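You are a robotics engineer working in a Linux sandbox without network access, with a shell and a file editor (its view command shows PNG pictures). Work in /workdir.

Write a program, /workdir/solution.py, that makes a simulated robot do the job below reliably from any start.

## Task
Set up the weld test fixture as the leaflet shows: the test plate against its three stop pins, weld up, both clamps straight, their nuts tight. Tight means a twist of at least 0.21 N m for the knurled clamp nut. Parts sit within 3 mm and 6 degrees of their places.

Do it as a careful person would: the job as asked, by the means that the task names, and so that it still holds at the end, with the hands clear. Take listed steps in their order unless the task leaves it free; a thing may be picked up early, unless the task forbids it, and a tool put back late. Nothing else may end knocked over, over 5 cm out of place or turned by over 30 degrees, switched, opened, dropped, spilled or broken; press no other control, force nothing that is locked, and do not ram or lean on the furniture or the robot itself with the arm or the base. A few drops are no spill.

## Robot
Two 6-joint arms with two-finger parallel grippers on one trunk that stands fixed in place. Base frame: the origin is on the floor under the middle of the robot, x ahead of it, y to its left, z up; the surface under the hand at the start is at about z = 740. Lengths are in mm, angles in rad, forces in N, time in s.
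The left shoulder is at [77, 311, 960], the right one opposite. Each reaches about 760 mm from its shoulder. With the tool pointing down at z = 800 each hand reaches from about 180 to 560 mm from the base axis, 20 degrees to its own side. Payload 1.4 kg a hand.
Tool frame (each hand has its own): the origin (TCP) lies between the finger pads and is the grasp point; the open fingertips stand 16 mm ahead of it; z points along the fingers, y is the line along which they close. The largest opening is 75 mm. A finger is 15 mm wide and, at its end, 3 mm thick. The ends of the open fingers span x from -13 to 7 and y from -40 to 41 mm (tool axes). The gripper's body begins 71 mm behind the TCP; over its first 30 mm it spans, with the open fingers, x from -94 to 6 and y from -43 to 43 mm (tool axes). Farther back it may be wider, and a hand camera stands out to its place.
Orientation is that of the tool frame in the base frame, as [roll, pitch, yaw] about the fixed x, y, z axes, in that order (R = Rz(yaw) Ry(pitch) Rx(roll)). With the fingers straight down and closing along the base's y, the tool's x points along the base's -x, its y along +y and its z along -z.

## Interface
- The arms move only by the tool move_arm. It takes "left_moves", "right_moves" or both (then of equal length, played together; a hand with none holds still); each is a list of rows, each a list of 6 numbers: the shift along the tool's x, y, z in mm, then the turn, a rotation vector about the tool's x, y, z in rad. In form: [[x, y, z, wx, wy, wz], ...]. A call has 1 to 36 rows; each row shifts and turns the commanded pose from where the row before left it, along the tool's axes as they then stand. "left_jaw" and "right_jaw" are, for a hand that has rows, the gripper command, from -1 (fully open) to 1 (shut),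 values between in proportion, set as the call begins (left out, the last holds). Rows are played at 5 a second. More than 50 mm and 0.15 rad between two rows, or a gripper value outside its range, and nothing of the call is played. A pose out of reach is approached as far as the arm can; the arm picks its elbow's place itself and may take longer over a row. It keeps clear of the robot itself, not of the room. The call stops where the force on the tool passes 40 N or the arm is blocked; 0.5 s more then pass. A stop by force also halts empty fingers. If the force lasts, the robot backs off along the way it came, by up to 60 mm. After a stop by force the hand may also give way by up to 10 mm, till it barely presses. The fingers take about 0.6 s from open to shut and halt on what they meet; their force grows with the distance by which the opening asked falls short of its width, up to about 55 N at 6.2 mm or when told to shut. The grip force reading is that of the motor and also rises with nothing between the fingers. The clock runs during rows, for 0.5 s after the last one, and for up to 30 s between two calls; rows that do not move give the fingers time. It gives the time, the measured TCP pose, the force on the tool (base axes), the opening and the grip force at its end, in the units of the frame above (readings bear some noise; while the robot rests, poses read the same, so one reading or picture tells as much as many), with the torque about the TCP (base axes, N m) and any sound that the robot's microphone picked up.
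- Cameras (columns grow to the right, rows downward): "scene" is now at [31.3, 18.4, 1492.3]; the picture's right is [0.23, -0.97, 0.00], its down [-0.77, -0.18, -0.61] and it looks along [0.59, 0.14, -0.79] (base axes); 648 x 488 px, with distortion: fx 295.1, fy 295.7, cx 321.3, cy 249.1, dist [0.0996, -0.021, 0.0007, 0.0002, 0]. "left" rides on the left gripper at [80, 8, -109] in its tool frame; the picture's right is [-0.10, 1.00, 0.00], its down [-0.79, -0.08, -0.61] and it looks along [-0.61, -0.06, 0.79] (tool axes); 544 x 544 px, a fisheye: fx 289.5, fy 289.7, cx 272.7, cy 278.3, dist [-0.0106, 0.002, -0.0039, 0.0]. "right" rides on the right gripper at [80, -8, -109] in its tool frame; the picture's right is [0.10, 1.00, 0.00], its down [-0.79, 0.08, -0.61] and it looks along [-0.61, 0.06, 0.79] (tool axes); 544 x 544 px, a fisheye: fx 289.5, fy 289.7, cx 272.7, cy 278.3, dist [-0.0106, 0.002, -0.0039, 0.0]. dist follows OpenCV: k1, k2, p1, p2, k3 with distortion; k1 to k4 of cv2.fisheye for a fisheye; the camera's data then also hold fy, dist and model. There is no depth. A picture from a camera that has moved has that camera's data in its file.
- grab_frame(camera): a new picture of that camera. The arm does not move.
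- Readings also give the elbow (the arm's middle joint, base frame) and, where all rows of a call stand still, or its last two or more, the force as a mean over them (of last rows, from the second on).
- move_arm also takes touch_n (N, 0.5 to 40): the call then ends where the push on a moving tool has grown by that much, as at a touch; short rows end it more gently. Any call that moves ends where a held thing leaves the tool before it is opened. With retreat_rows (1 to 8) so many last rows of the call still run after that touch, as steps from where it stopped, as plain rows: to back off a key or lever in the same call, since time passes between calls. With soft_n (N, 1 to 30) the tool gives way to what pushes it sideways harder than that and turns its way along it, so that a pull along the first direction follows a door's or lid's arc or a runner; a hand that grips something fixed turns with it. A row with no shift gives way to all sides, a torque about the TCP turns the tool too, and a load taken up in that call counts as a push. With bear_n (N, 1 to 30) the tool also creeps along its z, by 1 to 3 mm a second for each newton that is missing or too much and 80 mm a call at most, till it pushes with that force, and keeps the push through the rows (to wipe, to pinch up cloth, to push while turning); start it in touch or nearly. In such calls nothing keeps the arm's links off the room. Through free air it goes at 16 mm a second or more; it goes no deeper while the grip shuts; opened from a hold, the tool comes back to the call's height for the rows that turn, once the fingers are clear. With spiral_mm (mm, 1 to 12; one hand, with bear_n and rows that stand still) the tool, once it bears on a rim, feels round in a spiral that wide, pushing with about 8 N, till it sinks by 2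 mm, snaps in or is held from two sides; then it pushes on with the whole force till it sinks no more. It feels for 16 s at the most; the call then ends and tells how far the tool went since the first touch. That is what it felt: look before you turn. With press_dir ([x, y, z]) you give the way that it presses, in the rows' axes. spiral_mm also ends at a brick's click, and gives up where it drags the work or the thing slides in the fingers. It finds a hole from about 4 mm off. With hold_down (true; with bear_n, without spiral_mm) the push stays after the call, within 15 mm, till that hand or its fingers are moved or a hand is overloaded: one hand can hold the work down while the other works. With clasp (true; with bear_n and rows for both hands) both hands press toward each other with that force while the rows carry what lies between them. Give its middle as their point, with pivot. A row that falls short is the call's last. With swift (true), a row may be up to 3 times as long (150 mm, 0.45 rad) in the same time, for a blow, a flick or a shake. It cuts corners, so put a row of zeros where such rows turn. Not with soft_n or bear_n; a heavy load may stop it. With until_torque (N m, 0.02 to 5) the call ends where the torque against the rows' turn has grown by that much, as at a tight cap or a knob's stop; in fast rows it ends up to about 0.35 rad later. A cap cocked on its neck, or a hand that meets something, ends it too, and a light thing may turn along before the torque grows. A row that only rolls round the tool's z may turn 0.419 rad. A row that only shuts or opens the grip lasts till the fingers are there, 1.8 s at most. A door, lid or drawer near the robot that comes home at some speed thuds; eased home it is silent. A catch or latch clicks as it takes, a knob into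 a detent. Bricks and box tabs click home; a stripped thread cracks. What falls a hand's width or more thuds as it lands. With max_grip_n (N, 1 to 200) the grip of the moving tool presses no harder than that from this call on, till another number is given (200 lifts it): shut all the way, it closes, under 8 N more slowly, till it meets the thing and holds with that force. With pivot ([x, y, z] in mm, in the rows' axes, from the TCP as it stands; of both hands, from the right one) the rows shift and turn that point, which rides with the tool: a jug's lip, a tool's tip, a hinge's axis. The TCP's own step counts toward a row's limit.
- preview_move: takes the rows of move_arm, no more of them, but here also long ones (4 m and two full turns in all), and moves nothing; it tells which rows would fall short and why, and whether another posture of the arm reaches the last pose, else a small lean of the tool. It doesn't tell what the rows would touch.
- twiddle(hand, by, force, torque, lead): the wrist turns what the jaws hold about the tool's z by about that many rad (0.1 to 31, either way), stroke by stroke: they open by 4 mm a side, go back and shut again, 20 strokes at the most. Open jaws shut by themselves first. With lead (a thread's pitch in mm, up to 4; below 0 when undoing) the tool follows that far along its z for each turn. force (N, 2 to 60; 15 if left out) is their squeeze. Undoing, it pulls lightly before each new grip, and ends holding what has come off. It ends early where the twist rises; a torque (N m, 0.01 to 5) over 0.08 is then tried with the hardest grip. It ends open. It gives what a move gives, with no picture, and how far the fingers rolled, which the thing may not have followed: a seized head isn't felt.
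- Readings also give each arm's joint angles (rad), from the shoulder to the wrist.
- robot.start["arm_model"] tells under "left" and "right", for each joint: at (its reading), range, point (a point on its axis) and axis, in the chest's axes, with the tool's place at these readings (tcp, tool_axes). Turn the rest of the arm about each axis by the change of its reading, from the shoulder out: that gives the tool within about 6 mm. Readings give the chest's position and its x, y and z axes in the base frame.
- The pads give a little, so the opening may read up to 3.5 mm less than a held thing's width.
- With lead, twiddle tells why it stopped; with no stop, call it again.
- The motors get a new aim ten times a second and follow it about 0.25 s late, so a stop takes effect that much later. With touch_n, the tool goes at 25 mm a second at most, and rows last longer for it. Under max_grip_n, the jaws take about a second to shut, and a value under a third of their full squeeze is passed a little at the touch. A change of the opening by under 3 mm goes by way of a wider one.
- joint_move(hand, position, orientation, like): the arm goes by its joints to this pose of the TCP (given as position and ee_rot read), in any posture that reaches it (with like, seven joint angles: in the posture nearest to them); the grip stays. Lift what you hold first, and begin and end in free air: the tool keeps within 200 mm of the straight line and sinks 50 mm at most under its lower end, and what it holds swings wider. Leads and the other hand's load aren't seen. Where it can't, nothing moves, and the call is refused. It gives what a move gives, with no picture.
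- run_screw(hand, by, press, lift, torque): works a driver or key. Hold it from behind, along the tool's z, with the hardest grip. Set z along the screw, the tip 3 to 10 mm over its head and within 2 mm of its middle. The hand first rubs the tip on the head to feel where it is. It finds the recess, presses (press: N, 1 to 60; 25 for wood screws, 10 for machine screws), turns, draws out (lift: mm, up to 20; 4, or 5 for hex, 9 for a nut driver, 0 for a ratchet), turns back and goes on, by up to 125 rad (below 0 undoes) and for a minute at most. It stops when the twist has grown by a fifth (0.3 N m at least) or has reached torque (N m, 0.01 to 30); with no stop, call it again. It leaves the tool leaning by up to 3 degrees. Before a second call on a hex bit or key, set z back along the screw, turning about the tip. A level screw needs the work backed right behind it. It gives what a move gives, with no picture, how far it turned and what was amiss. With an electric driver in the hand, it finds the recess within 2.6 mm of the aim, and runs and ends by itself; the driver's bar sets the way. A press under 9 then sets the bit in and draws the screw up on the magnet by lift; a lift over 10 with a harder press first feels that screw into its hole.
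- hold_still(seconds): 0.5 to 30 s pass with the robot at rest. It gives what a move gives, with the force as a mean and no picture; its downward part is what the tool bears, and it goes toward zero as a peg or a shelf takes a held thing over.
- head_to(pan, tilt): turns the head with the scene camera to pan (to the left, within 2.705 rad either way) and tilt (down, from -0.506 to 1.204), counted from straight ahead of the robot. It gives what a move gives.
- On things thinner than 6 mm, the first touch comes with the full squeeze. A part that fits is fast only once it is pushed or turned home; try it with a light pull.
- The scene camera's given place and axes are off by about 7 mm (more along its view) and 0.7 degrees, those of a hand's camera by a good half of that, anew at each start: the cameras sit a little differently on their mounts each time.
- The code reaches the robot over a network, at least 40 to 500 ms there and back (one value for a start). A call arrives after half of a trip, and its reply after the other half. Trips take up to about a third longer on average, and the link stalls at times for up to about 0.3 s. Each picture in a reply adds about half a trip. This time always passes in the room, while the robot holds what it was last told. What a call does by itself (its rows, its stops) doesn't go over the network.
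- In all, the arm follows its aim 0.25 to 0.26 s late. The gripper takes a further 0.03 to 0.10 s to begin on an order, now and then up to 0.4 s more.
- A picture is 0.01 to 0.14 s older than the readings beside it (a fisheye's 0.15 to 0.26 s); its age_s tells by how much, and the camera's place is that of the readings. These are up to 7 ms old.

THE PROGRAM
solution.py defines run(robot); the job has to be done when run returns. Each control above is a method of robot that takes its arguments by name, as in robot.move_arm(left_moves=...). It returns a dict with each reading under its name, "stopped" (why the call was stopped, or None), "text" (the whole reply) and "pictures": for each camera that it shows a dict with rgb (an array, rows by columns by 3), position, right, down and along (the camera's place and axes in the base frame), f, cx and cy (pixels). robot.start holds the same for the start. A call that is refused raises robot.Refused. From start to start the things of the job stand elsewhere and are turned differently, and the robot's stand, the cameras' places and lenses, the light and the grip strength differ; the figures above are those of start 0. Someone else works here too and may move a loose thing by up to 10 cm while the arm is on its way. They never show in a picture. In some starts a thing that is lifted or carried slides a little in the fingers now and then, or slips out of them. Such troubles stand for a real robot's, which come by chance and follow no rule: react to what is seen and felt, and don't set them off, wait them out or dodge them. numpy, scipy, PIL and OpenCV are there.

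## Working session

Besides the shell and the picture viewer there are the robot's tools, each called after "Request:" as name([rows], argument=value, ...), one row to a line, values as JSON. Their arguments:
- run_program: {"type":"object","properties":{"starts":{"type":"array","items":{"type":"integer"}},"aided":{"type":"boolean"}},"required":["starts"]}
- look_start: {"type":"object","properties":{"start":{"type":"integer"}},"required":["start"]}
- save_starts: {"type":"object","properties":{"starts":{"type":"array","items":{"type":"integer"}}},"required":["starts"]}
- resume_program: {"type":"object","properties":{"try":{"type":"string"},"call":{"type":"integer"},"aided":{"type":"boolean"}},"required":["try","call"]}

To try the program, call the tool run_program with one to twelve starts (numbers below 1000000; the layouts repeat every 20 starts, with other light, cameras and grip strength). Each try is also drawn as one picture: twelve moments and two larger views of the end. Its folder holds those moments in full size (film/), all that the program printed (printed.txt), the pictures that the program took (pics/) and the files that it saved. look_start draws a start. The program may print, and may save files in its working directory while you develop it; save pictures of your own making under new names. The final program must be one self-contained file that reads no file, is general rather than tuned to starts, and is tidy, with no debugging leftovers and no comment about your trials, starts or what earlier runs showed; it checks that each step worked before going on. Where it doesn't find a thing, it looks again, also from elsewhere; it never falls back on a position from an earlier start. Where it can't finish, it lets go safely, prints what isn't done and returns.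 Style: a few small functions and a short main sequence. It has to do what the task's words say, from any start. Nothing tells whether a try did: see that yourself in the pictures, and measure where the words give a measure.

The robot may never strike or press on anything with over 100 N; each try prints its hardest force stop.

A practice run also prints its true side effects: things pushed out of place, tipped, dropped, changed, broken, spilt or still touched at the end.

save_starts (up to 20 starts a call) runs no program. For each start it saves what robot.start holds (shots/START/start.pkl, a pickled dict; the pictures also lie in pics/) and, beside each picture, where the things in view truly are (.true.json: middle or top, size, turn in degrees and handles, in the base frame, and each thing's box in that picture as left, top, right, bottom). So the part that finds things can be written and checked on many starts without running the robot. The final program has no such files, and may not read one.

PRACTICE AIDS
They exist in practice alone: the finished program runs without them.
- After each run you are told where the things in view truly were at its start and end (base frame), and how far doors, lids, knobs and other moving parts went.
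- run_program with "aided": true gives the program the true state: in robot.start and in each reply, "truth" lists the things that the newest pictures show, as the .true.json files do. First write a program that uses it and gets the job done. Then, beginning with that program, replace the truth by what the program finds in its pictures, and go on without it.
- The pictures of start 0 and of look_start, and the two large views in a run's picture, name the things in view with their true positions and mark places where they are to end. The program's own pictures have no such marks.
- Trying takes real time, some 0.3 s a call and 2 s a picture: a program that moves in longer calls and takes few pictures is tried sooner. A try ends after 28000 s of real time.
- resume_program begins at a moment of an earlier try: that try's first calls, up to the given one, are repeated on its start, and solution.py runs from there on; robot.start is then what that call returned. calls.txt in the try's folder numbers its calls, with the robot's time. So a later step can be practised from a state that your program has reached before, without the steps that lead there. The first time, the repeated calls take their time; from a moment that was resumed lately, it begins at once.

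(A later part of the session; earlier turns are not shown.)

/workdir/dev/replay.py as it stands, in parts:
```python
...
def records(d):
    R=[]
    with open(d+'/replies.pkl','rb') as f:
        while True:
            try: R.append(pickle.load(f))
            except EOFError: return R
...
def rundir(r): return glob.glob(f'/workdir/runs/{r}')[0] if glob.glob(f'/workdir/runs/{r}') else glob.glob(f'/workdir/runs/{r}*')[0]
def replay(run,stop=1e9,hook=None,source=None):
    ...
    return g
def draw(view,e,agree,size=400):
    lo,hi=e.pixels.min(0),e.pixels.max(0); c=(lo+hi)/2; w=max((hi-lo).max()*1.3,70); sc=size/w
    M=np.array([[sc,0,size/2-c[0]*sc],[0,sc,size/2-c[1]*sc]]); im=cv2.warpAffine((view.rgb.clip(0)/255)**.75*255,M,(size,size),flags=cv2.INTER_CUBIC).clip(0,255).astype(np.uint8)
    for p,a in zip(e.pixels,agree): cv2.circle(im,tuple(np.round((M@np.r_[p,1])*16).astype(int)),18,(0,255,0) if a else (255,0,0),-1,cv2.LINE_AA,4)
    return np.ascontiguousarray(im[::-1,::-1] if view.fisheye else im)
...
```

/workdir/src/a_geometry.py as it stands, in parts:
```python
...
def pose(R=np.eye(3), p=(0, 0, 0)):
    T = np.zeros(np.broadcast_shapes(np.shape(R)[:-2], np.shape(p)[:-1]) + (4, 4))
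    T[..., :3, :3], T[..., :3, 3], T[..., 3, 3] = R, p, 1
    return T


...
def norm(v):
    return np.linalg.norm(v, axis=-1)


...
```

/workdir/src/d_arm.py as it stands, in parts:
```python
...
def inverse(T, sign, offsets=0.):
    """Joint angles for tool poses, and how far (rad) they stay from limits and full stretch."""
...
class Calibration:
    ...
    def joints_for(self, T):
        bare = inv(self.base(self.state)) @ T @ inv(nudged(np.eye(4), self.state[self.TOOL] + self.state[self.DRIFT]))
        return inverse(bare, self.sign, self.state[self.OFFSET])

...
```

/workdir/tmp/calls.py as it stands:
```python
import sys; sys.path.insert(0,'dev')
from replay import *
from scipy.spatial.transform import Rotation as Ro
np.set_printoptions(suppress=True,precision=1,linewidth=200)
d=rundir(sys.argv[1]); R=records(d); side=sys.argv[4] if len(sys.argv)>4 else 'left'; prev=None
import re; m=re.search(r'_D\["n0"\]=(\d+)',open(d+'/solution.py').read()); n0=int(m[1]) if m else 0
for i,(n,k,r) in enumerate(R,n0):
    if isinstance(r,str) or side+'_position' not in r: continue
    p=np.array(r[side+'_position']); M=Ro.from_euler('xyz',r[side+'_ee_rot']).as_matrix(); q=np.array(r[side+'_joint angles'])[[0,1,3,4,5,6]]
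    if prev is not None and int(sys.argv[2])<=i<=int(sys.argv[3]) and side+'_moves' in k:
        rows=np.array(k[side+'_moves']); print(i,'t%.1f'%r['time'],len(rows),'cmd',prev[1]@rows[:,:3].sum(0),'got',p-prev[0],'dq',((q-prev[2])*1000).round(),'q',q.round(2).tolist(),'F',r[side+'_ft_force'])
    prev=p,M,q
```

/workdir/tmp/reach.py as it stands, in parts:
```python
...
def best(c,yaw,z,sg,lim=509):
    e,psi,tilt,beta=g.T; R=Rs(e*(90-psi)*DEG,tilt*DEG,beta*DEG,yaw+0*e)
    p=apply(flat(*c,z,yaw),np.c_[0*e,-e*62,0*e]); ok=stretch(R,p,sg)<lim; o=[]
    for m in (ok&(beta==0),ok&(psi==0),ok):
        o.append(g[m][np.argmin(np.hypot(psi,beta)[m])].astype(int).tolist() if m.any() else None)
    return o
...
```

View /workdir/tmp/b.png

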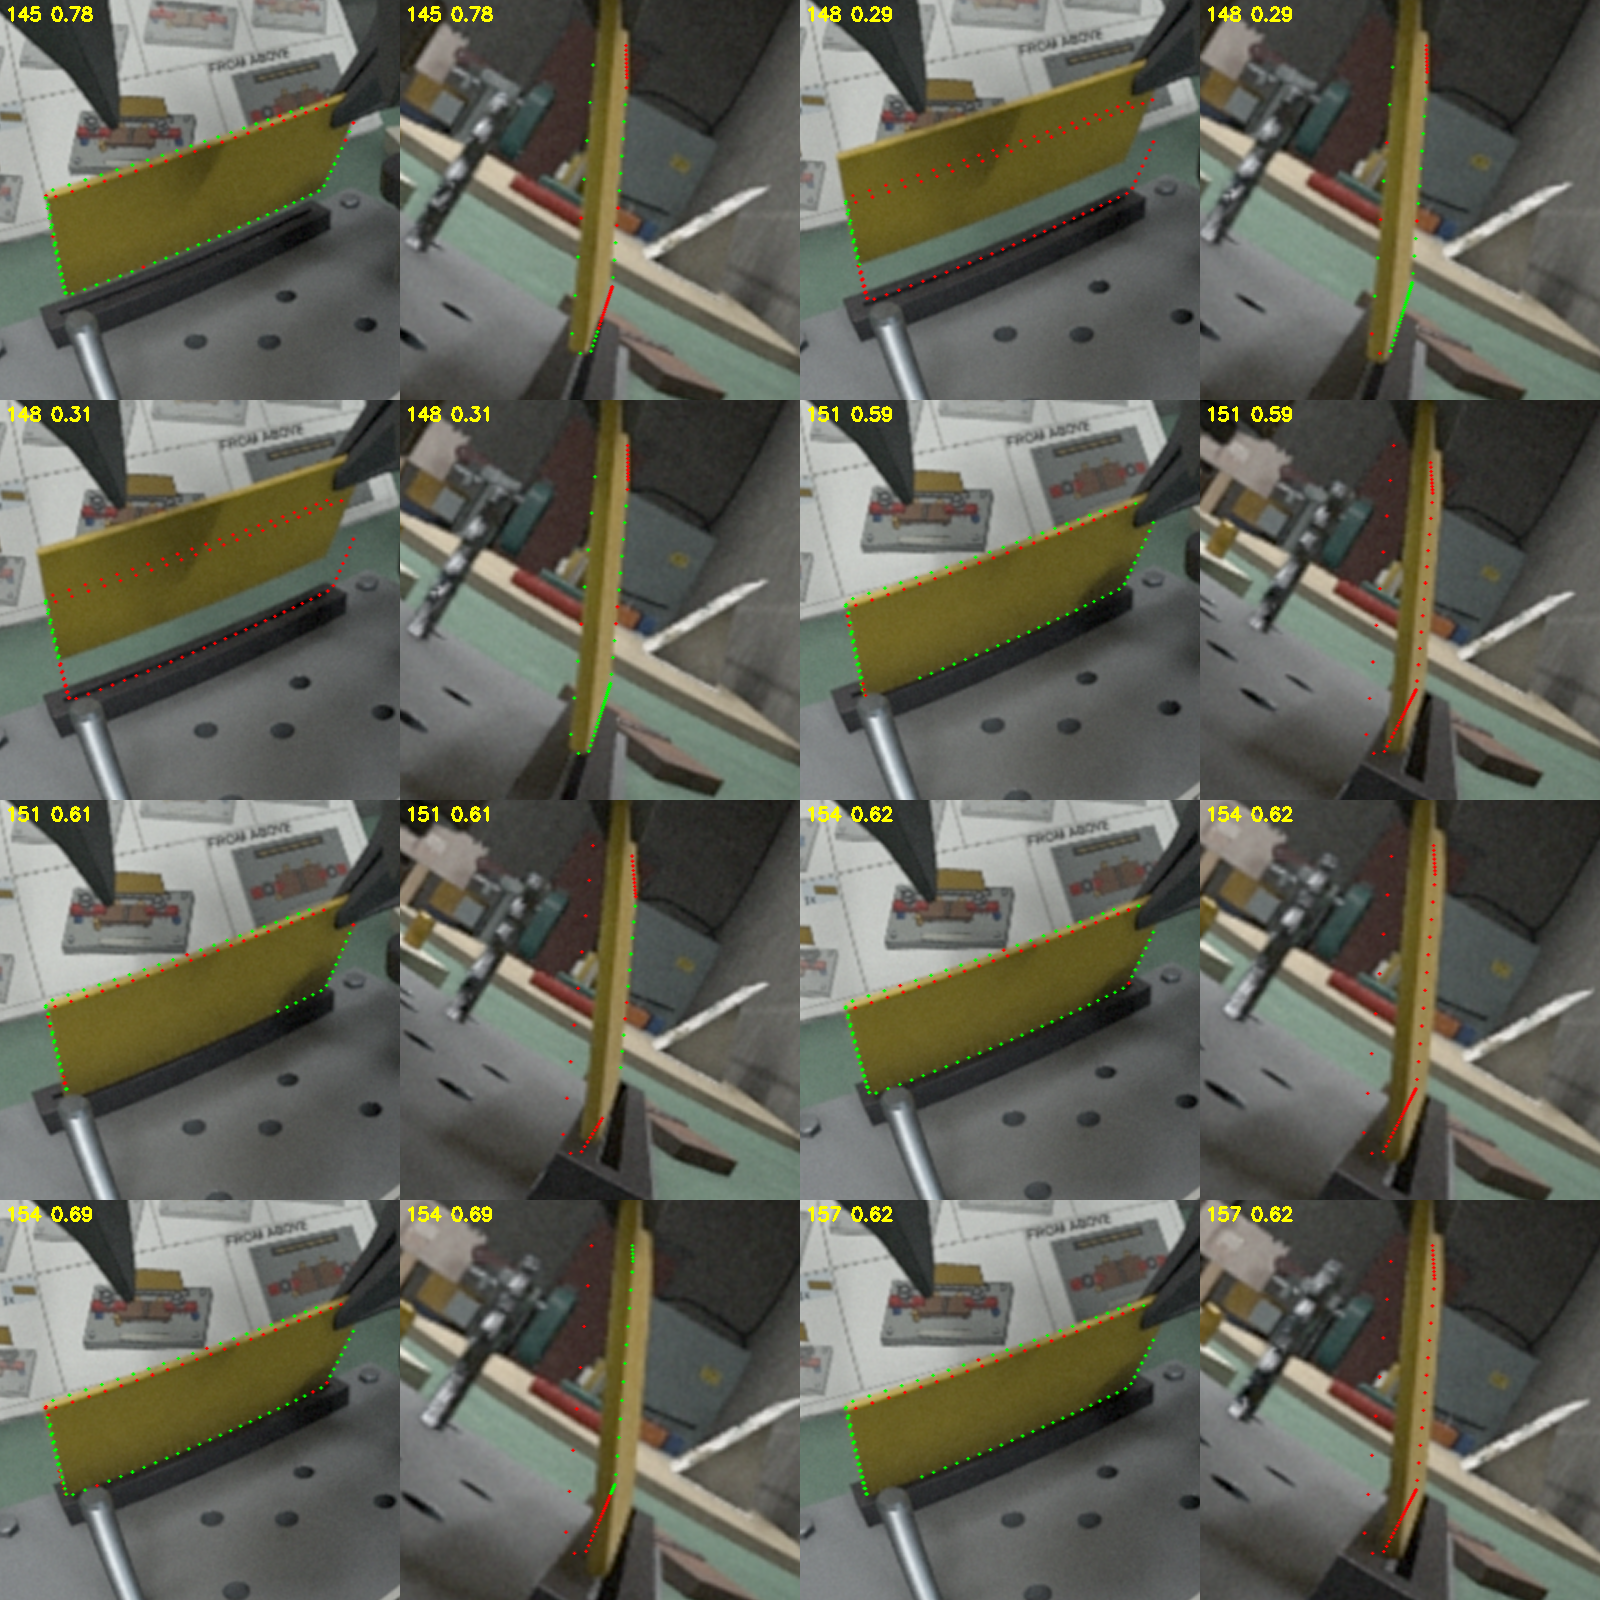

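View /workdir/tmp/a.png

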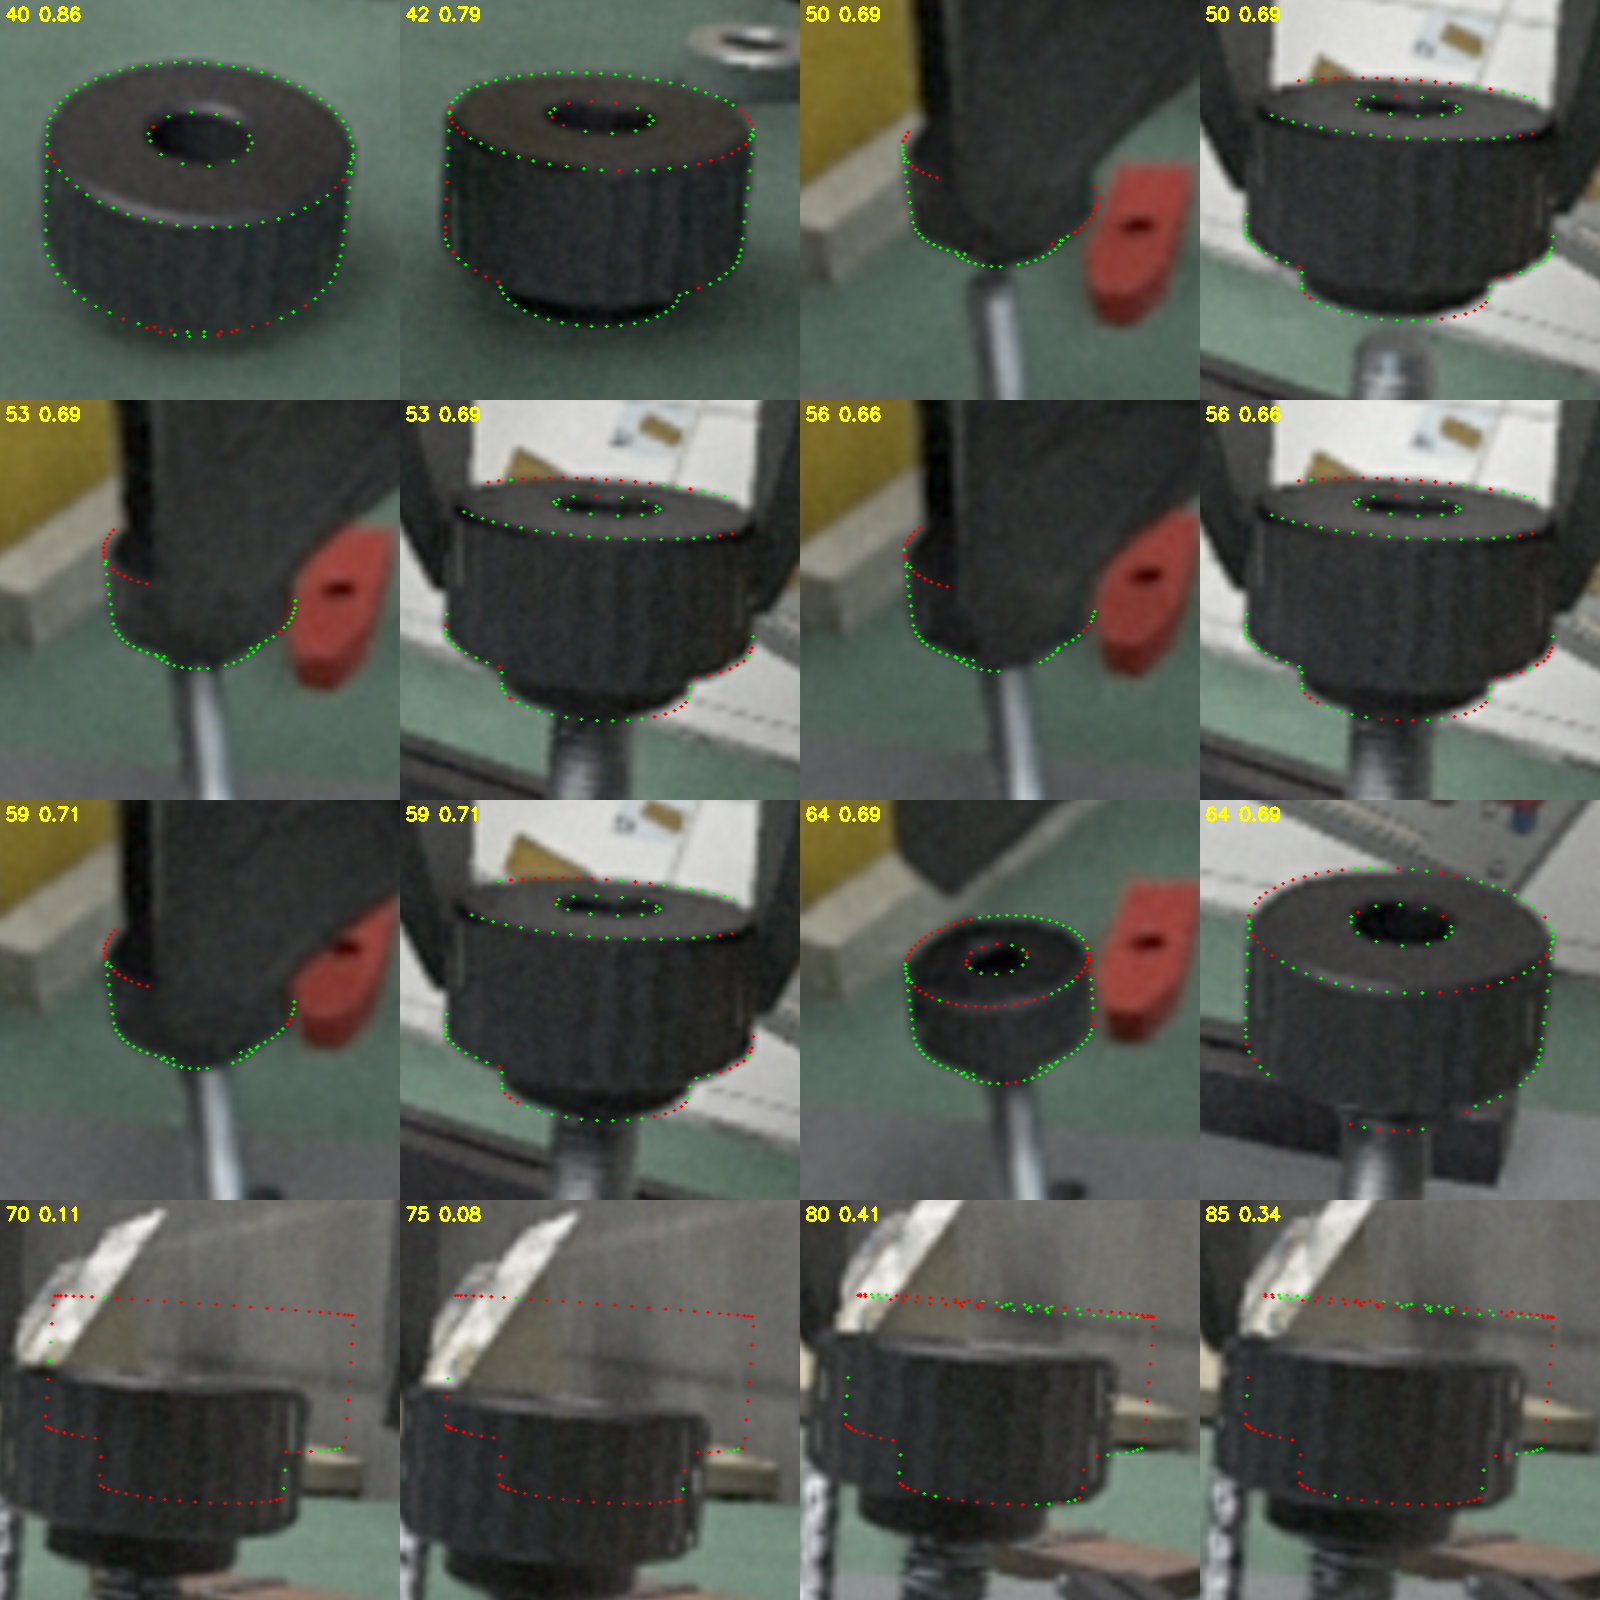

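```bash
cd /workdir && grep "look\|mount" runs/008_start0/log.txt | cut -c1-150 | awk '$1<95 || $1>126'; echo; grep -v find runs/008_start13/log.txt | grep -v "~~\|File" | cut -c1-130 | tail -12; rm -f tmp/a.png; sed -i 's/size=400/size=320/' dev/replay.py; python3 dev/replay.py 008_start0 62 150 cam
```

```text
6 mount left 0.69 [-5.1  1.  -5.2 -0.7 -0.1 -0.1]
8   look left 0.90/157 [-3.3 -5.2  4.8  0.7  0.7  0.4]
10   look left 0.84/262 [ 0.6 -1.   1.8  0.1 -0.   0.1]
12   look left 0.90/308 [-0.1  1.  -1.5  0.7 -0.1  0.1]
14   look left 0.86/264 [ 0.2 -0.9  0.4 -0.1  0.  -0. ]
16   look left 0.93/164 [ 0.2  1.  -0.5  0.1 -0.   0.1]
18   look left 0.87/114 [-0.4 -1.4  0.5 -0.1  0.  -0.1]
23 mount right 0.77 [-2.8 -4.  -2.4 -0.7 -0.1 -0.6]
25   look right 0.90/171 [-1.9 -3.2  9.5  4.1 -4.6  1.7]
27   look right 0.83/231 [ 1.3 -2.  -0.7 -0.2 -0.2  0.1]
29   look right 0.89/301 [ 0.8 -1.6 -1.4 -0.8 -0.2 -0. ]
31   look right 0.77/231 [-0.5  1.7  0.2 -0.   0.1  0.3]
33   look right 0.91/149 [-0.2  0.3  0.4  0.2  0.1 -0. ]
35   look right 0.89/66 [-0.2  0.8  0.4  0.1  0.   0. ]
40   look right 0.72/141 [ 0.9 -0.4 -0.9 -0.2  0.  -0.1]
42   look right 0.74/129 [-1.2  1.   0.3 -0.   0.1  0.1]
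49   look left 0.85/319 [-1.8  0.8 -0.9  0.  -0.3  0.1]
50   look right 0.84/371 [-0.8 -0.9 -0.  -0.   0.   0. ]
52   look left 0.88/322 [-0.1 -0.  -0.1 -0.  -0.   0. ]
53   look right 0.84/362 [ 0.  -0.2 -0.3 -0.   0.   0. ]
55   look left 0.88/319 [-0. -0.  0. -0. -0. -0.]
56   look right 0.86/368 [ 0.7 -0.8  0.7  0.  -0.  -0.1]
58   look left 0.87/314 [-0. -0. -0. -0. -0. -0.]
59   look right 0.85/366 [ 0.  -0.2  0.  -0.   0.  -0. ]
63   look left 0.89/321 [-0. -0.  0. -0. -0. -0.]
64   look right 0.81/327 [-0.4 -1.5 -0.7 -0.1 -0.1 -0.1]
70   look right False [0. 0. 0. 0. 0. 0.]
75   look right False [0. 0. 0. 0. 0. 0.]
80   look right False [0. 0. 0. 0. 0. 0.]
85   look right False [0. 0. 0. 0. 0. 0.]
90   look right False [0. 0. 0. 0. 0. 0.]
130   look right 0.79/90 [-0.7  1.1  1.3  0.   0.   0.1]
132   look right 0.60/61 [ 0.1  0.   0.4  0.1 -0.   0. ]
144   look left 0.84/361 [-0.6 -1.1  0.6 -0.  -0.1 -0.1]
145   look right 0.68/205 [-1.9 -3.1 -0.2 -0.1 -0.  -0.1]
147   look left 0.82/313 [-0.  -0.1 -0.1 -0.  -0.  -0. ]
148   look right False [0. 0. 0. 0. 0. 0.]
150   look left 0.75/305 [ 0. -0.  0. -0. -0. -0.]
151   look right False [0. 0. 0. 0. 0. 0.]
153   look left 0.85/309 [-0. -0.  0.  0. -0. -0.]
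154   look right False [0. 0. 0. 0. 0. 0.]
156   look left 0.84/304 [ 0. -0.  0. -0. -0. -0.]
157   look right False [0. 0. 0. 0. 0. 0.]
166   look left 0.85/332 [-0. -0. -0. -0.  0. -0.]
167   look right 0.63/115 [ 0.2 -0.1 -0.5  0.  -0.1 -0.1]

40   travel left [413.4 228.6 797.3] top 846 merit 4.0
42   look left 0.67/67 [-0.5 -0.8 -1.   0.1  0.1 -0.1]
42   refit button 0.47/14 [ 0.6 -0.8  0.7  0.  -0.  -0. ] [417.5 224.3 760.9]
42 Traceback (most recent call last):
    try: _run(_Rec(robot))
    assemble(cell)
    step(cell, part, cell.fixture.T @ seat)
    arm, goal = bring(cell, part, seat @ YAWS)
    grip(cell, arm, part, hold)
    raise Lost(part)
<run_path>.Lost: the button is not where it was
```

View /workdir/tmp/a.png

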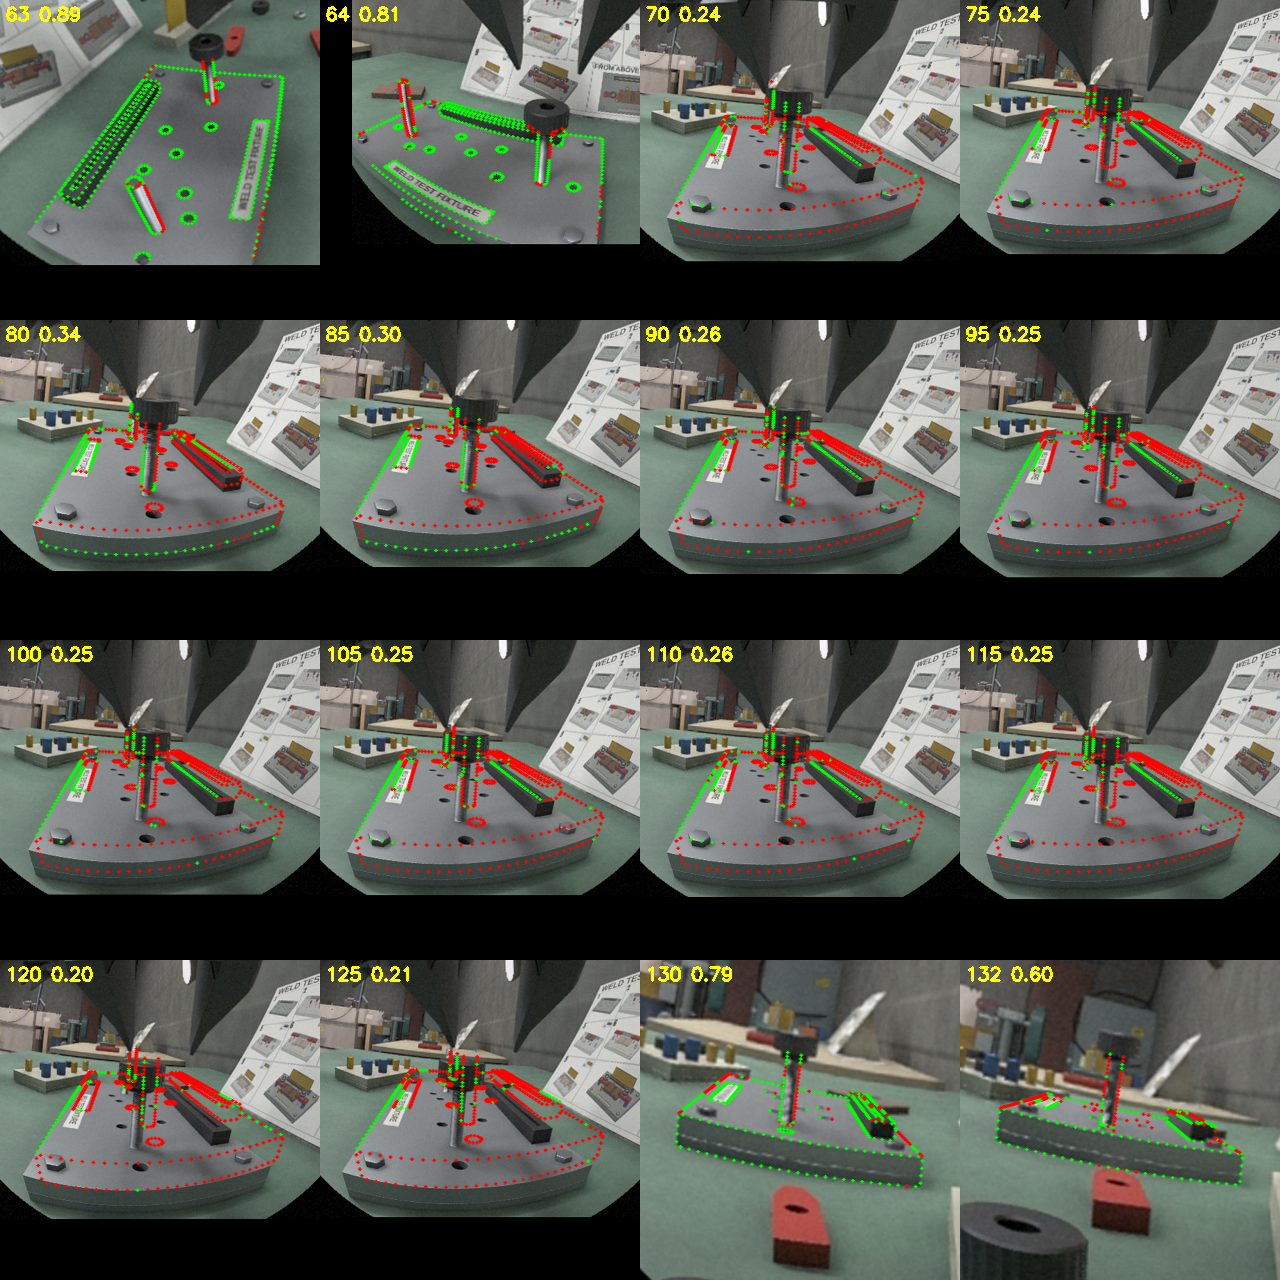

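```bash
cd /workdir; python3 tmp/calls.py 008_start0 65 75 right | cut -c1-210; python3 tmp/calls.py 008_start0 140 166 right | cut -c1-210; python3 - <<'E'
import sys,glob; sys.path.insert(0,'dev')
from replay import *
for f in sorted(glob.glob('src/[a-d]_*.py')): exec(open(f).read())
np.set_printoptions(suppress=True,precision=1,linewidth=200)
R=records(rundir('008_start0'))
for i in (62,66,67,68,69,74,142,146,149):
    n,k,r=R[i]; T=pose(Rotation.from_euler('xyz',r['right_ee_rot']).as_matrix(),r['right_position']); q=np.array(r['right_joint angles'])[[0,1,3,4,5,6]]
    print(i,n,(inverse(T,-1)[0]-q)*1000, r['right_elbow'])
print(R[146][2]['text'][:300]); print({k:v for k,v in R[148][2]['pictures']['right'].items() if k in('age_s','position')})
E
```

```text
66 t115.4 14 cmd [ -2.8  -3.6 -20.5] got [ -0.2  -4.  -20.4] dq [ -208.   146.  -151.   100. -1014.  -956.] q [0.3, 1.17, 0.71, 0.65, 0.83, -0.69] F [-6.5, -1.3, -0.4]
67 t117.2 6 cmd [  0.4  -0.3 -25.4] got [  0.9   0.  -23.1] dq [ -1.  21.  48. -74.   0.   0.] q [0.3, 1.19, 0.76, 0.57, 0.83, -0.69] F [-1.1, -0.6, 1.2]
68 t122.0 17 cmd [-4.5  4.8  6.6] got [-3.1  5.1  5.3] dq [ 317.  -29.   63.  -57. 1525. 1389.] q [0.61, 1.16, 0.82, 0.52, 2.35, 0.7] F [-4.2, -3.4, 2.6]
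69 t126.0 16 cmd [-0.2 -6.9 -6.5] got [ 2.6 -5.4 -6.5] dq [ -317.    40.   -76.    71. -1530. -1393.] q [0.3, 1.2, 0.74, 0.59, 0.82, -0.7] F [1.7, 1.3, 1.3]
71 t131.4 17 cmd [-4.5  4.7  6.8] got [-4.   6.7  4.7] dq [ 319.  -39.   78.  -70. 1529. 1397.] q [0.62, 1.16, 0.82, 0.52, 2.35, 0.7] F [-9.0, -6.3, -0.3]
72 t135.4 16 cmd [-0.1 -6.8 -6.4] got [ 5.8 -6.9 -3.6] dq [ -321.    35.   -75.    60. -1527. -1398.] q [0.3, 1.2, 0.75, 0.58, 0.83, -0.7] F [2.0, 0.1, 1.3]
73 t140.3 17 cmd [-4.6  4.7  6.8] got [-5.3  6.1  4.4] dq [ 321.  -40.   80.  -65. 1527. 1396.] q [0.62, 1.16, 0.83, 0.51, 2.35, 0.7] F [1.1, 0.9, 2.4]
74 t144.4 16 cmd [-0.1 -6.8 -6.4] got [ 4.6 -5.9 -5.2] dq [ -319.    46.   -92.    79. -1527. -1395.] q [0.3, 1.2, 0.74, 0.59, 0.83, -0.7] F [8.6, 2.5, -1.4]
141 t362.5 8 cmd [ 1.  -0.8 31.7] got [-1.2  0.  26.9] dq [  0. -52. -13.  77.   5.  -4.] q [-0.22, 1.26, 0.77, 0.45, 0.42, -0.8] F [0.7, -0.2, -2.4]
142 t367.4 21 cmd [ 53.3 279.8  22.1] got [ -7.7 279.    9.8] dq [ 463.  110. -183. -162.   60. -207.] q [0.24, 1.37, 0.59, 0.29, 0.48, -1.0] F [-2.9, -0.9, -0.1]
146 t377.5 3 cmd [ 3.1 -1.  -7.3] got [  2.1  -0.9 -11.8] dq [  -2.   82. -139.   90.    7.   -2.] q [0.24, 1.46, 0.45, 0.38, 0.48, -1.01] F [11.1, 3.3, -4.1]
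149 t380.1 6 cmd [-0.9  1.5 -8.7] got [ 2.6  2.8 -0.8] dq [  4.  10.  -2. -38.  -6.   0.] q [0.24, 1.47, 0.45, 0.34, 0.48, -1.01] F [4.6, 1.3, 1.8]
152 t383.0 7 cmd [-1.7 10.1  0.3] got [-1.5  9.8 -2.5] dq [ 15.   4.   7. -28.  13.   5.] q [0.26, 1.47, 0.45, 0.31, 0.49, -1.0] F [10.4, 3.1, -2.4]
155 t385.5 5 cmd [ 2.3 -5.5 -3.8] got [ 1.5 -5.3 -4.2] dq [-10.   7.   7. -16. -14.  -2.] q [0.25, 1.48, 0.46, 0.3, 0.48, -1.0] F [-11.7, -2.0, 2.4]
158 t387.7 3 cmd [0. 0. 0.] got [0.9 0.6 5.9] dq [  2. -25.  36. -29.   0.   0.] q [0.25, 1.45, 0.5, 0.27, 0.48, -1.0] F [-11.9, -1.6, 2.9]
161 t395.6 34 cmd [23.4  7.3 14.5] got [26.7 -0.1  5. ] dq [  26.  -92.  222. -391.  345.  786.] q [0.28, 1.36, 0.72, -0.12, 0.82, -0.22] F [-1.7, -1.4, 0.6]
164 t397.6 3 cmd [0. 0. 0.] got [ 0.4 -0.2 -0.1] dq [0. 0. 2. 0. 6. 2.] q [0.28, 1.36, 0.72, -0.12, 0.83, -0.22] F [4.0, -0.1, -1.3]
165 t399.2 5 cmd [ 1.7 -1.5 36.6] got [ 1.4 -1.  35.5] dq [ -2. -65.  -7.  63.   0.  -2.] q [0.27, 1.3, 0.71, -0.06, 0.83, -0.22] F [1.1, -0.2, -1.7]
62 move_arm [ 0.6  0.9 -3.3  3.5  0.7  1. ] [274.9, -181.0, 1097.0]
66 move_arm [-0.5  0.  -1.2  0.4 -1.6 -0.2] [311.0, -223.0, 1062.8]
67 move_arm [ 0.2  3.8 -6.   6.5 -1.4 -1.7] [314.0, -222.0, 1058.1]
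68 move_arm [ 0.  -1.2  0.7 -0.5  1.   0. ] [274.0, -149.2, 1065.1]
69 move_arm [-1.  -0.2 -3.4  2.6 -1.1 -0.5] [314.1, -221.9, 1056.2]
74 move_arm [-0.7  1.5 -3.2  1.7  0.4 -0. ] [315.0, -222.0, 1055.1]
142 move_arm [ 0.1 -2.6  5.9 -2.9  0.3 -0.7] [331.0, -232.9, 1011.9]
146 move_arm [ 0.9  1.9 -6.6  4.4 -0.4 -1.4] [334.1, -233.1, 989.8]
149 move_arm [-0.6 -6.2 12.2 -9.2  1.5  1.8] [334.1, -232.0, 987.9]
time: 377.5
left_position: [596.3, 67.8, 906.4]
left_ee_rot: [-3.128, 0.693, 2.609]
left_ft_force: [-5.1, 2.7, -0.4]
left_ft_torque: [-0.01, -0.01, -0.03]
left_grip_width: 74.9
left_grasp_force: 0.0
left_joint angles: [0.386, 0.829, 0.0, 1.056, 0.571, 1.464, -0.113]
left_elbow: [259.1, 219.0, 1137.9
{'position': array([ 685.9, -147.6,  795.5]), 'age_s': 0.256}
```

```bash
cd /workdir && cat > tmp/wide.py <<'E'
import sys,glob; sys.path.insert(0,'dev')
from replay import *
def hook(g):
    old=g['Cell'].anchor
    def anchor(self,view,spread,frame=None):
        n=g['_D']['n']
        if n in map(int,sys.argv[2:]):
            arm=min(self.arms,key=lambda a:np.linalg.norm(a.T[:3,3]-view.eye)); T0,H0=view.T,view.hands[0].T; best=(0,)
            for k in (1,2,4,7):
                view.T,view.hands[0].T=T0,H0
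                for s in (k,1): f=g['Fit']([view],[self.fixture],self.things,s*np.array([2,2,2,.008,.008,.008]),of_camera=True)
                if f.share>best[0]: best=(f.share,view.T)
            T=best[1]@g['inv'](arm.mount); c=arm.calibration
            print(n,arm.side,'%.2f'%best[0],g['tw'](arm.T,T),'dq',(c.joints_for(T)[0]-c.joints_for(arm.T)[0])*1000, 'q',c.joints_for(arm.T)[0].round(2).tolist())
            view.T,view.hands[0].T=T0,H0
        return old(self,view,spread,frame)
    g['Cell'].anchor=anchor
replay(sys.argv[1],max(map(int,sys.argv[2:])),hook)
E
python3 tmp/wide.py 008_start0 64 70 75 80 120 145 148 151 154 157 167
```

```text
64 right 0.81 [-0.4 -1.5 -0.8 -0.1 -0.1 -0.1] dq [ -1.3  -7.3  17.5 -11.1   1.6  -0.9] q [0.51, 1.04, 0.86, 0.56, 1.84, 0.27]
70 right 0.77 [ 5.   2.2  9.3  0.3 -1.4 -0.1] dq [  1.7  -3.  -20.8  -3.2   3.7   3.5] q [0.3, 1.2, 0.77, 0.58, 0.83, -0.69]
75 right 0.77 [ 4.9  3.2 10.6  0.4 -1.3 -0.1] dq [  2.9  -1.9 -27.    0.6   2.5   5.3] q [0.3, 1.21, 0.76, 0.59, 0.83, -0.7]
80 right 0.78 [ 4.   1.6  7.4  0.4 -1.1 -0. ] dq [  0.4  -2.5 -14.5  -5.6  -0.8   2.2] q [0.3, 1.21, 0.76, 0.59, 0.83, -0.7]
120 right 0.77 [ 8.5  4.1 17.2  0.8 -2.3 -0.1] dq [  2.4   1.  -51.    3.7   0.8   6.4] q [0.29, 1.24, 0.69, 0.64, 0.83, -0.71]
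145 right 0.69 [-2.  -3.2 -0.2 -0.1 -0.1 -0.2] dq [ -3.9 -27.4  54.8 -23.3   0.1  -5.3] q [0.24, 1.36, 0.64, 0.27, 0.48, -1.01]
148 right 0.68 [-1.   0.1  6.7  0.1 -0.9 -0.2] dq [  1.1 -47.4  77.5 -47.8   4.1   2.3] q [0.24, 1.43, 0.53, 0.34, 0.48, -1.01]
151 right 0.61 [-5.3 -1.4  0.6 -0.  -0.1 -0.1] dq [ -0.  -65.1 131.1 -67.4   1.3  -0.1] q [0.24, 1.44, 0.53, 0.31, 0.48, -1.01]
154 right 0.61 [-4.6 -0.4 -0.1 -0.   0.   0. ] dq [  1.3 -49.5 101.9 -52.8   0.8   0.9] q [0.26, 1.45, 0.54, 0.27, 0.49, -1.01]
157 right 0.63 [-4.4 -1.1  0.5 -0.   0.   0. ] dq [ -0.1 -50.2 100.3 -48.6  -0.5  -1.4] q [0.25, 1.45, 0.54, 0.25, 0.48, -1.0]
167 right 0.63 [ 0.1 -0.1 -0.5  0.  -0.1 -0.2] dq [ 0.4 -2.5  8.6 -9.   3.3  1.5] q [0.27, 1.3, 0.74, -0.06, 0.83, -0.22]
```

```bash
cd /workdir && grep -v "find\|travel" runs/008_start9/log.txt | cut -c1-130 | awk '$1>=38 && $1<=160' | grep -v "~~\|File"; rm -f tmp/a.png;  python3 dev/replay.py 008_start13 39 42
```

```text
43 CHECKPOINT survey
43 STEP button [ -9. -40.   0.]
43   plan button left take 0.6 on 0.4 direct 1.0 from [466 177 767] h-25 t42 to [614 -45 767] h-54 t42 True
45   look left 0.82/163 [-0.5 -0.2  0.1 -0.   0.  -0.1]
45   refit button 0.95/40 [ 4.9  0.5 -1.3  0.  -0.   0. ] [471.1 177.6 760.7]
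47   look left 0.65/84 [-0.1 -0.3 -0.4  0.   0.1 -0. ]
47   refit button 0.84/25 [ 0.9 -0.6  0.4  0.  -0.   0. ] [472.1 176.9 761.1]
51   at grasp [ 0.  -0.5  2.  -0.1  0.2 -0.2] [ 0.3  0.1 -0.3]
52   closed [-0.2  0.   1.6 -0.  -0.1 -0.1] [ 1.2 -0.2 -0.1] 16.4
54   watch 128 38 0.51
56   look right 0.70/168 [-0.9 -0.9  0.2  0.1 -0.1 -0.2]
57   look left 0.87/300 [-1.1 -0.1 -0.3  0.1  0.3 -0. ]
57   measure button 1.5 0.78/36 [-2.2  3.   2.8 -1.3 -1.   0. ]
59   look right 0.73/169 [-0. -0.  0.  0. -0. -0.]
60   look left 0.90/283 [-1.  -0.5 -0.2  0.   0.1 -0.1]
60   measure button 0.7 0.82/37 [ 0.2 -0.1 -0.3  0.4  0.3 -0. ]
60   hover [-0.5 -1.2 16.8  0.4  0.2 -0.1] [-7.7  4.6  0.6]
61   down [-0.5  0.1  4.8  0.1 -0.2  0. ] [11.  -6.7 -2.6]
62   home [ 0.2  0.4 -0.3  0.2  0.  -0. ] [-10.8   5.1   3.7]
65   look right 0.76/173 [-0.  0.  0.  0.  0.  0.]
66   look left 0.87/299 [-0.4  0.2 -0.5  0.   0.1 -0. ]
66   refit button 0.78/49 [ 0.5 -0.9 -0.1  0.   0.   0. ] [614.4 -45.6 761.9]
66   RESULT button [  0.5  -0.9  -0.1   0.    0.  -54. ]
66 CHECKPOINT button
66 STEP button [12.  0.  0.]
66   plan button left take 0.4 on 0.4 direct 0.9 from [480 217 767] h5 t39 to [635  -5 767] h-18 t39 True
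68   look left 0.77/191 [-0.9 -0.5 -0.2 -0.   0.1 -0.1]
68   refit button 0.89/38 [ 5.1  1.9 -1.2  0.   0.  -0. ] [485.2 218.7 760.8]
70   look left 0.74/175 [-0.9 -1.5  0.2 -0.   0.  -0.2]
70   refit button 0.91/27 [ 1.2  0.3  0.1 -0.  -0.   0. ] [486.4 219.  760.9]
72   at grasp [-0.9 -0.3 -0.   0.  -0.2  0. ] [-0.6  1.1  2.3]
73   closed [-0.7 -0.4  0.2  0.  -0.2  0. ] [0.6 0.1 0.4] 16.4
75   watch 57 15 0.32
77   look right 0.72/187 [-0.3 -0.4 -0.5 -0.   0.  -0. ]
78   look left 0.76/332 [-1.4 -1.7 -0.1 -0.  -0.  -0.3]
78   measure button 1.5 0.81/35 [-2.6  0.5  2.3  0.7  2.1  0. ]
80   look right 0.69/171 [ 0.  0.  0. -0. -0.  0.]
81   look left 0.73/304 [ 0.  -0.7  0.   0.  -0.  -0.1]
81   measure button 0.7 0.79/30 [ 0.1 -0.1  0.2 -0.1 -0.2 -0. ]
81   hover [-1.3  1.  13.4  0.2  0.1 -0.1] [10.2 -7.6 -1.3]
82   down [ 0.5  0.4  6.9  0.  -0.3 -0. ] [-5.6  3.6  1.5]
83   home [ 0.8  0.4 -0.   0.  -0.3  0. ] [-5.1  1.9  1.6]
86   look right 0.68/181 [-0.  0.  0.  0. -0.  0.]
87   look left 0.78/353 [-0.2 -0.5 -0.2  0.   0.1 -0.1]
87   refit button 0.81/52 [ 0.4 -0.2  0.2 -0.  -0.   0. ] [635.5  -5.1 762.2]
87   RESULT button [  0.4  -0.2   0.2   0.   -0.  -18. ]
87 CHECKPOINT button
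87 STEP button [-9. 40.  0.]
87   plan button left take 0.5 on 0.6 direct 1.1 from [494 256 767] h-7 t48 to [614  35 767] h24 t48 True
90   look left 0.80/171 [-0.5 -0.2  0.1  0.   0.  -0.1]
90   refit button 0.95/39 [ 5.7  1.3 -0.9  0.   0.   0. ] [499.6 257.7 761.1]
92   look left 0.66/118 [-0.6 -0.6  0.1  0.   0.  -0.1]
92   refit button 0.84/32 [ 0.7  0.1  0.5 -0.  -0.   0. ] [500.3 257.8 761.6]
96   at grasp [ 0.9  0.2  0.4 -0.1  0.1  0.2] [0.4 0.5 1.4]
97   closed [ 0.7 -0.1 -0.2 -0.2  0.1  0.1] [-0.2 -0.1  1.5] 16.4
99   watch 0 1 0.11
100   look right False [0. 0. 0. 0. 0. 0.]
101   look left 0.70/244 [-0.8 -2.8  0.7 -0.  -0.1 -0.3]
101   measure button 1.5 0.73/24 [-1.3 -0.5  1.  -0.1  0.3  0. ]
103   look right False [0. 0. 0. 0. 0. 0.]
104   look left 0.71/232 [ 0.9  1.6 -0.1 -0.   0.   0.1]
104   measure button 0.7 0.70/26 [-0.4 -0.2  0.1  0.   0.   0. ]
104   hover [-0.6  1.8 16.3 -0.  -0.1  0.1] [-2.8  0.7  0.6]
105   down [ 1.5 -0.4  8.7 -0.1 -0.1  0.2] [ 0.1 -0.1  0.6]
106   home [ 1.5 -0.8 -0.3 -0.1 -0.3  0.2] [-6.   5.5  1.4]
109   look right False [0. 0. 0. 0. 0. 0.]
110   look left 0.72/293 [ 0.6  1.5 -0.5  0.   0.1  0. ]
110   refit button 0.85/43 [ 0.8  0.2 -0.2  0.   0.   0. ] [615.1  35.4 761.8]
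110   RESULT button [ 0.8  0.2 -0.2 -0.   0.  24. ]
110 CHECKPOINT button
110 STEP pin [ 32.3 -26.    0. ]
110   plan pin left take 0.3 on 0.2 direct 0.5 from [527 200 772] h-25 t48 to [655 -31 772] h-48 t48 True
112   look left 0.81/186 [-0.3 -0.7  0.3 -0.  -0.  -0.1]
112   refit pin 0.95/47 [ 4.6  0.7 -0.6 -0.   0.   0. ] [531.8 200.9 761.4]
114   look left 0.71/120 [ 0.5  0.9  0.1  0.  -0.   0.1]
114   refit pin 0.91/43 [-0.4  0.   0.7 -0.  -0.  -0. ] [531.5 201.  762.1]
116   at grasp [-0.3  0.4  0.5  0.  -0.2  0.1] [0.3 0.1 4. ]
117   closed [-0.3  0.6  0.2  0.1 -0.1  0.1] [ 0.1 -1.3  0.3] 12.5
119   watch 104 31 0.55
121   look right 0.65/152 [ 0.2 -0.1  0.1  0.  -0.   0. ]
122   look left 0.81/247 [-0.7 -1.2  0.5 -0.   0.1 -0.1]
122   measure pin 1.5 0.89/47 [-0.3  1.2  1.2 -0.4 -0.4 -0. ]
124   look right 0.66/146 [ 0.   0.1 -0.   0.  -0.  -0. ]
125   look left 0.80/236 [ 0.4  0.8  0.1 -0.   0.   0.1]
125   measure pin 0.7 0.84/38 [-0.5  0.2 -0.1  0.2  0.2 -0. ]
125   hover [ 0.2  1.1 17.6  0.   0.3 -0.1] [-7.8  2.6  0. ]
126   down [-0.3 -0.5  7.2  0.   0.   0. ] [-7.4  4.5  1.3]
127   home [-0.3 -0.6 -0.3 -0.   0.3 -0.1] [-9.1  3.6  2.4]
130   look right 0.65/156 [-0.  0. -0.  0. -0.  0.]
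131   look left 0.81/248 [ 0.1  0.3 -0.4  0.1  0.1  0. ]
131   refit pin 0.91/66 [ 0.6 -0.5 -0.2 -0.   0.   0. ] [655.9 -31.5 761.8]
131   RESULT pin [  0.6  -0.5  -0.2   0.    0.  -48. ]
131 CHECKPOINT pin
131 STEP pin [32.3 26.   0. ]
131   plan pin left take 0.2 on 0.5 direct 0.7 from [541 240 772] h-7 t48 to [656  21 772] h12 t48 True
133   look left 0.75/169 [-0.3  0.  -0.4 -0.   0.  -0. ]
133   refit pin 0.95/47 [ 5.1  0.9 -0.8 -0.  -0.  -0. ] [546.2 240.8 761.2]
135   look left 0.70/144 [-0.   0.   0.4 -0.  -0.  -0. ]
135   refit pin 0.84/39 [ 0.5  0.1  0.3 -0.   0.   0. ] [546.7 240.9 761.6]
139   at grasp [ 0.8  0.9  0.   0.  -0.1  0. ] [-1.9  0.   1.5]
140   closed [ 1.2 -0.2  0.4  0.  -0.2 -0.1] [-1.5  1.7  0.9] 12.5
143   watch 0 1 0.00
144   look right False [0. 0. 0. 0. 0. 0.]
145   look left 0.68/242 [-1.1 -2.2  0.5 -0.   0.  -0.2]
145   measure pin 1.5 0.51/16 [-0.4  0.2  1.2 -0.2  0.9  0. ]
145   measure pin 5 0.74/24 [-4.9 -0.7  2.8 -0.2  1.5  0. ]
147   look right False [0. 0. 0. 0. 0. 0.]
148   look left 0.59/185 [ 0.6  1.9 -0.3 -0.  -0.   0.1]
148   measure pin 0.7 0.74/23 [ 0.2 -0.   0.2  0.  -0.2  0. ]
148   hover [-0.   2.3 13.7 -0.1  0.1 -0.2] [ 2.9 -1.8 -0.2]
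149   down [ 4.4 -0.1 11.7 -0.1 -1.1  0.3] [-11.1   7.9   3.5]
152   look right False [0. 0. 0. 0. 0. 0.]
153   look left 0.60/192 [ 1.1  2.   0.3 -0.  -0.1  0.1]
153   measure pin 0.7 0.80/25 [-0.2 -0.1 -0.2 -0.   0.2  0. ]
153   hover [ 0.7  1.9 15.8  0.1 -0.   0.2] [-5.1  4.2 -0.1]
154   down [ 3.6 -0.5 12.2 -0.  -0.6  0.4] [ 2.  -1.2  3.2]
157   look right False [0. 0. 0. 0. 0. 0.]
158   look left 0.60/193 [ 0.   0.5 -0.3  0.   0.   0.1]
158   measure pin 0.7 0.80/25 [ 0.3  0.1  0.2  0.  -0.2 -0. ]
158   hover [-1.9  1.1 13.9  0.   0.1 -0.1] [ 6.  -4.1 -0.6]
159   down [ 4.5 -1.8 11.7 -0.4 -1.1  0.1] [-9.8  7.   3.7]
```

View /workdir/tmp/a.png

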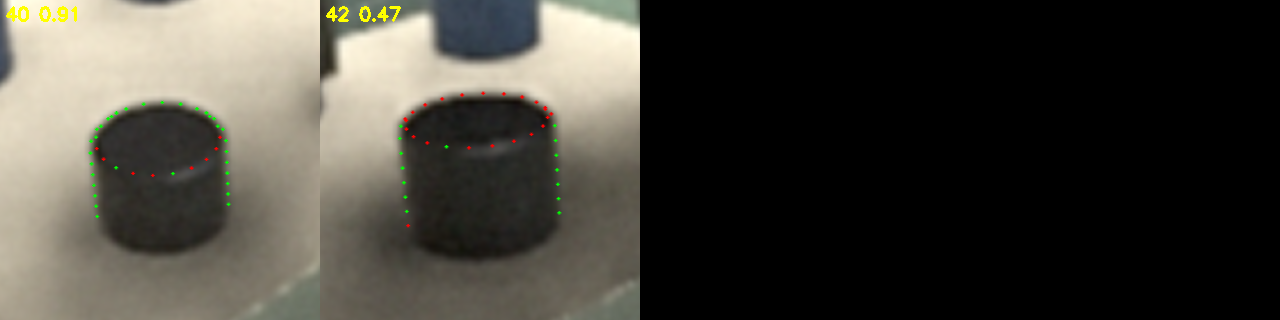

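```bash
cd /workdir && python3 - <<'E'
import glob,cv2,numpy as np
ims=[]
for r in ('008_start0','008_start2'):
    P=sorted(glob.glob(f'runs/{r}/pics/*.png'))[-6:]
    for p in (P[1],P[3],P[4],P[5]):
        im=cv2.imread(p)[::-1,::-1]; im=((im/255.)**.7*255).astype(np.uint8)
        ims.append(cv2.resize(im[220:520,120:420],None,fx=1.3,fy=1.3,interpolation=cv2.INTER_CUBIC))
cv2.imwrite('tmp/a.png',np.vstack([np.hstack(ims[:4]),np.hstack(ims[4:])]))
E
```

```text
(no output)
```

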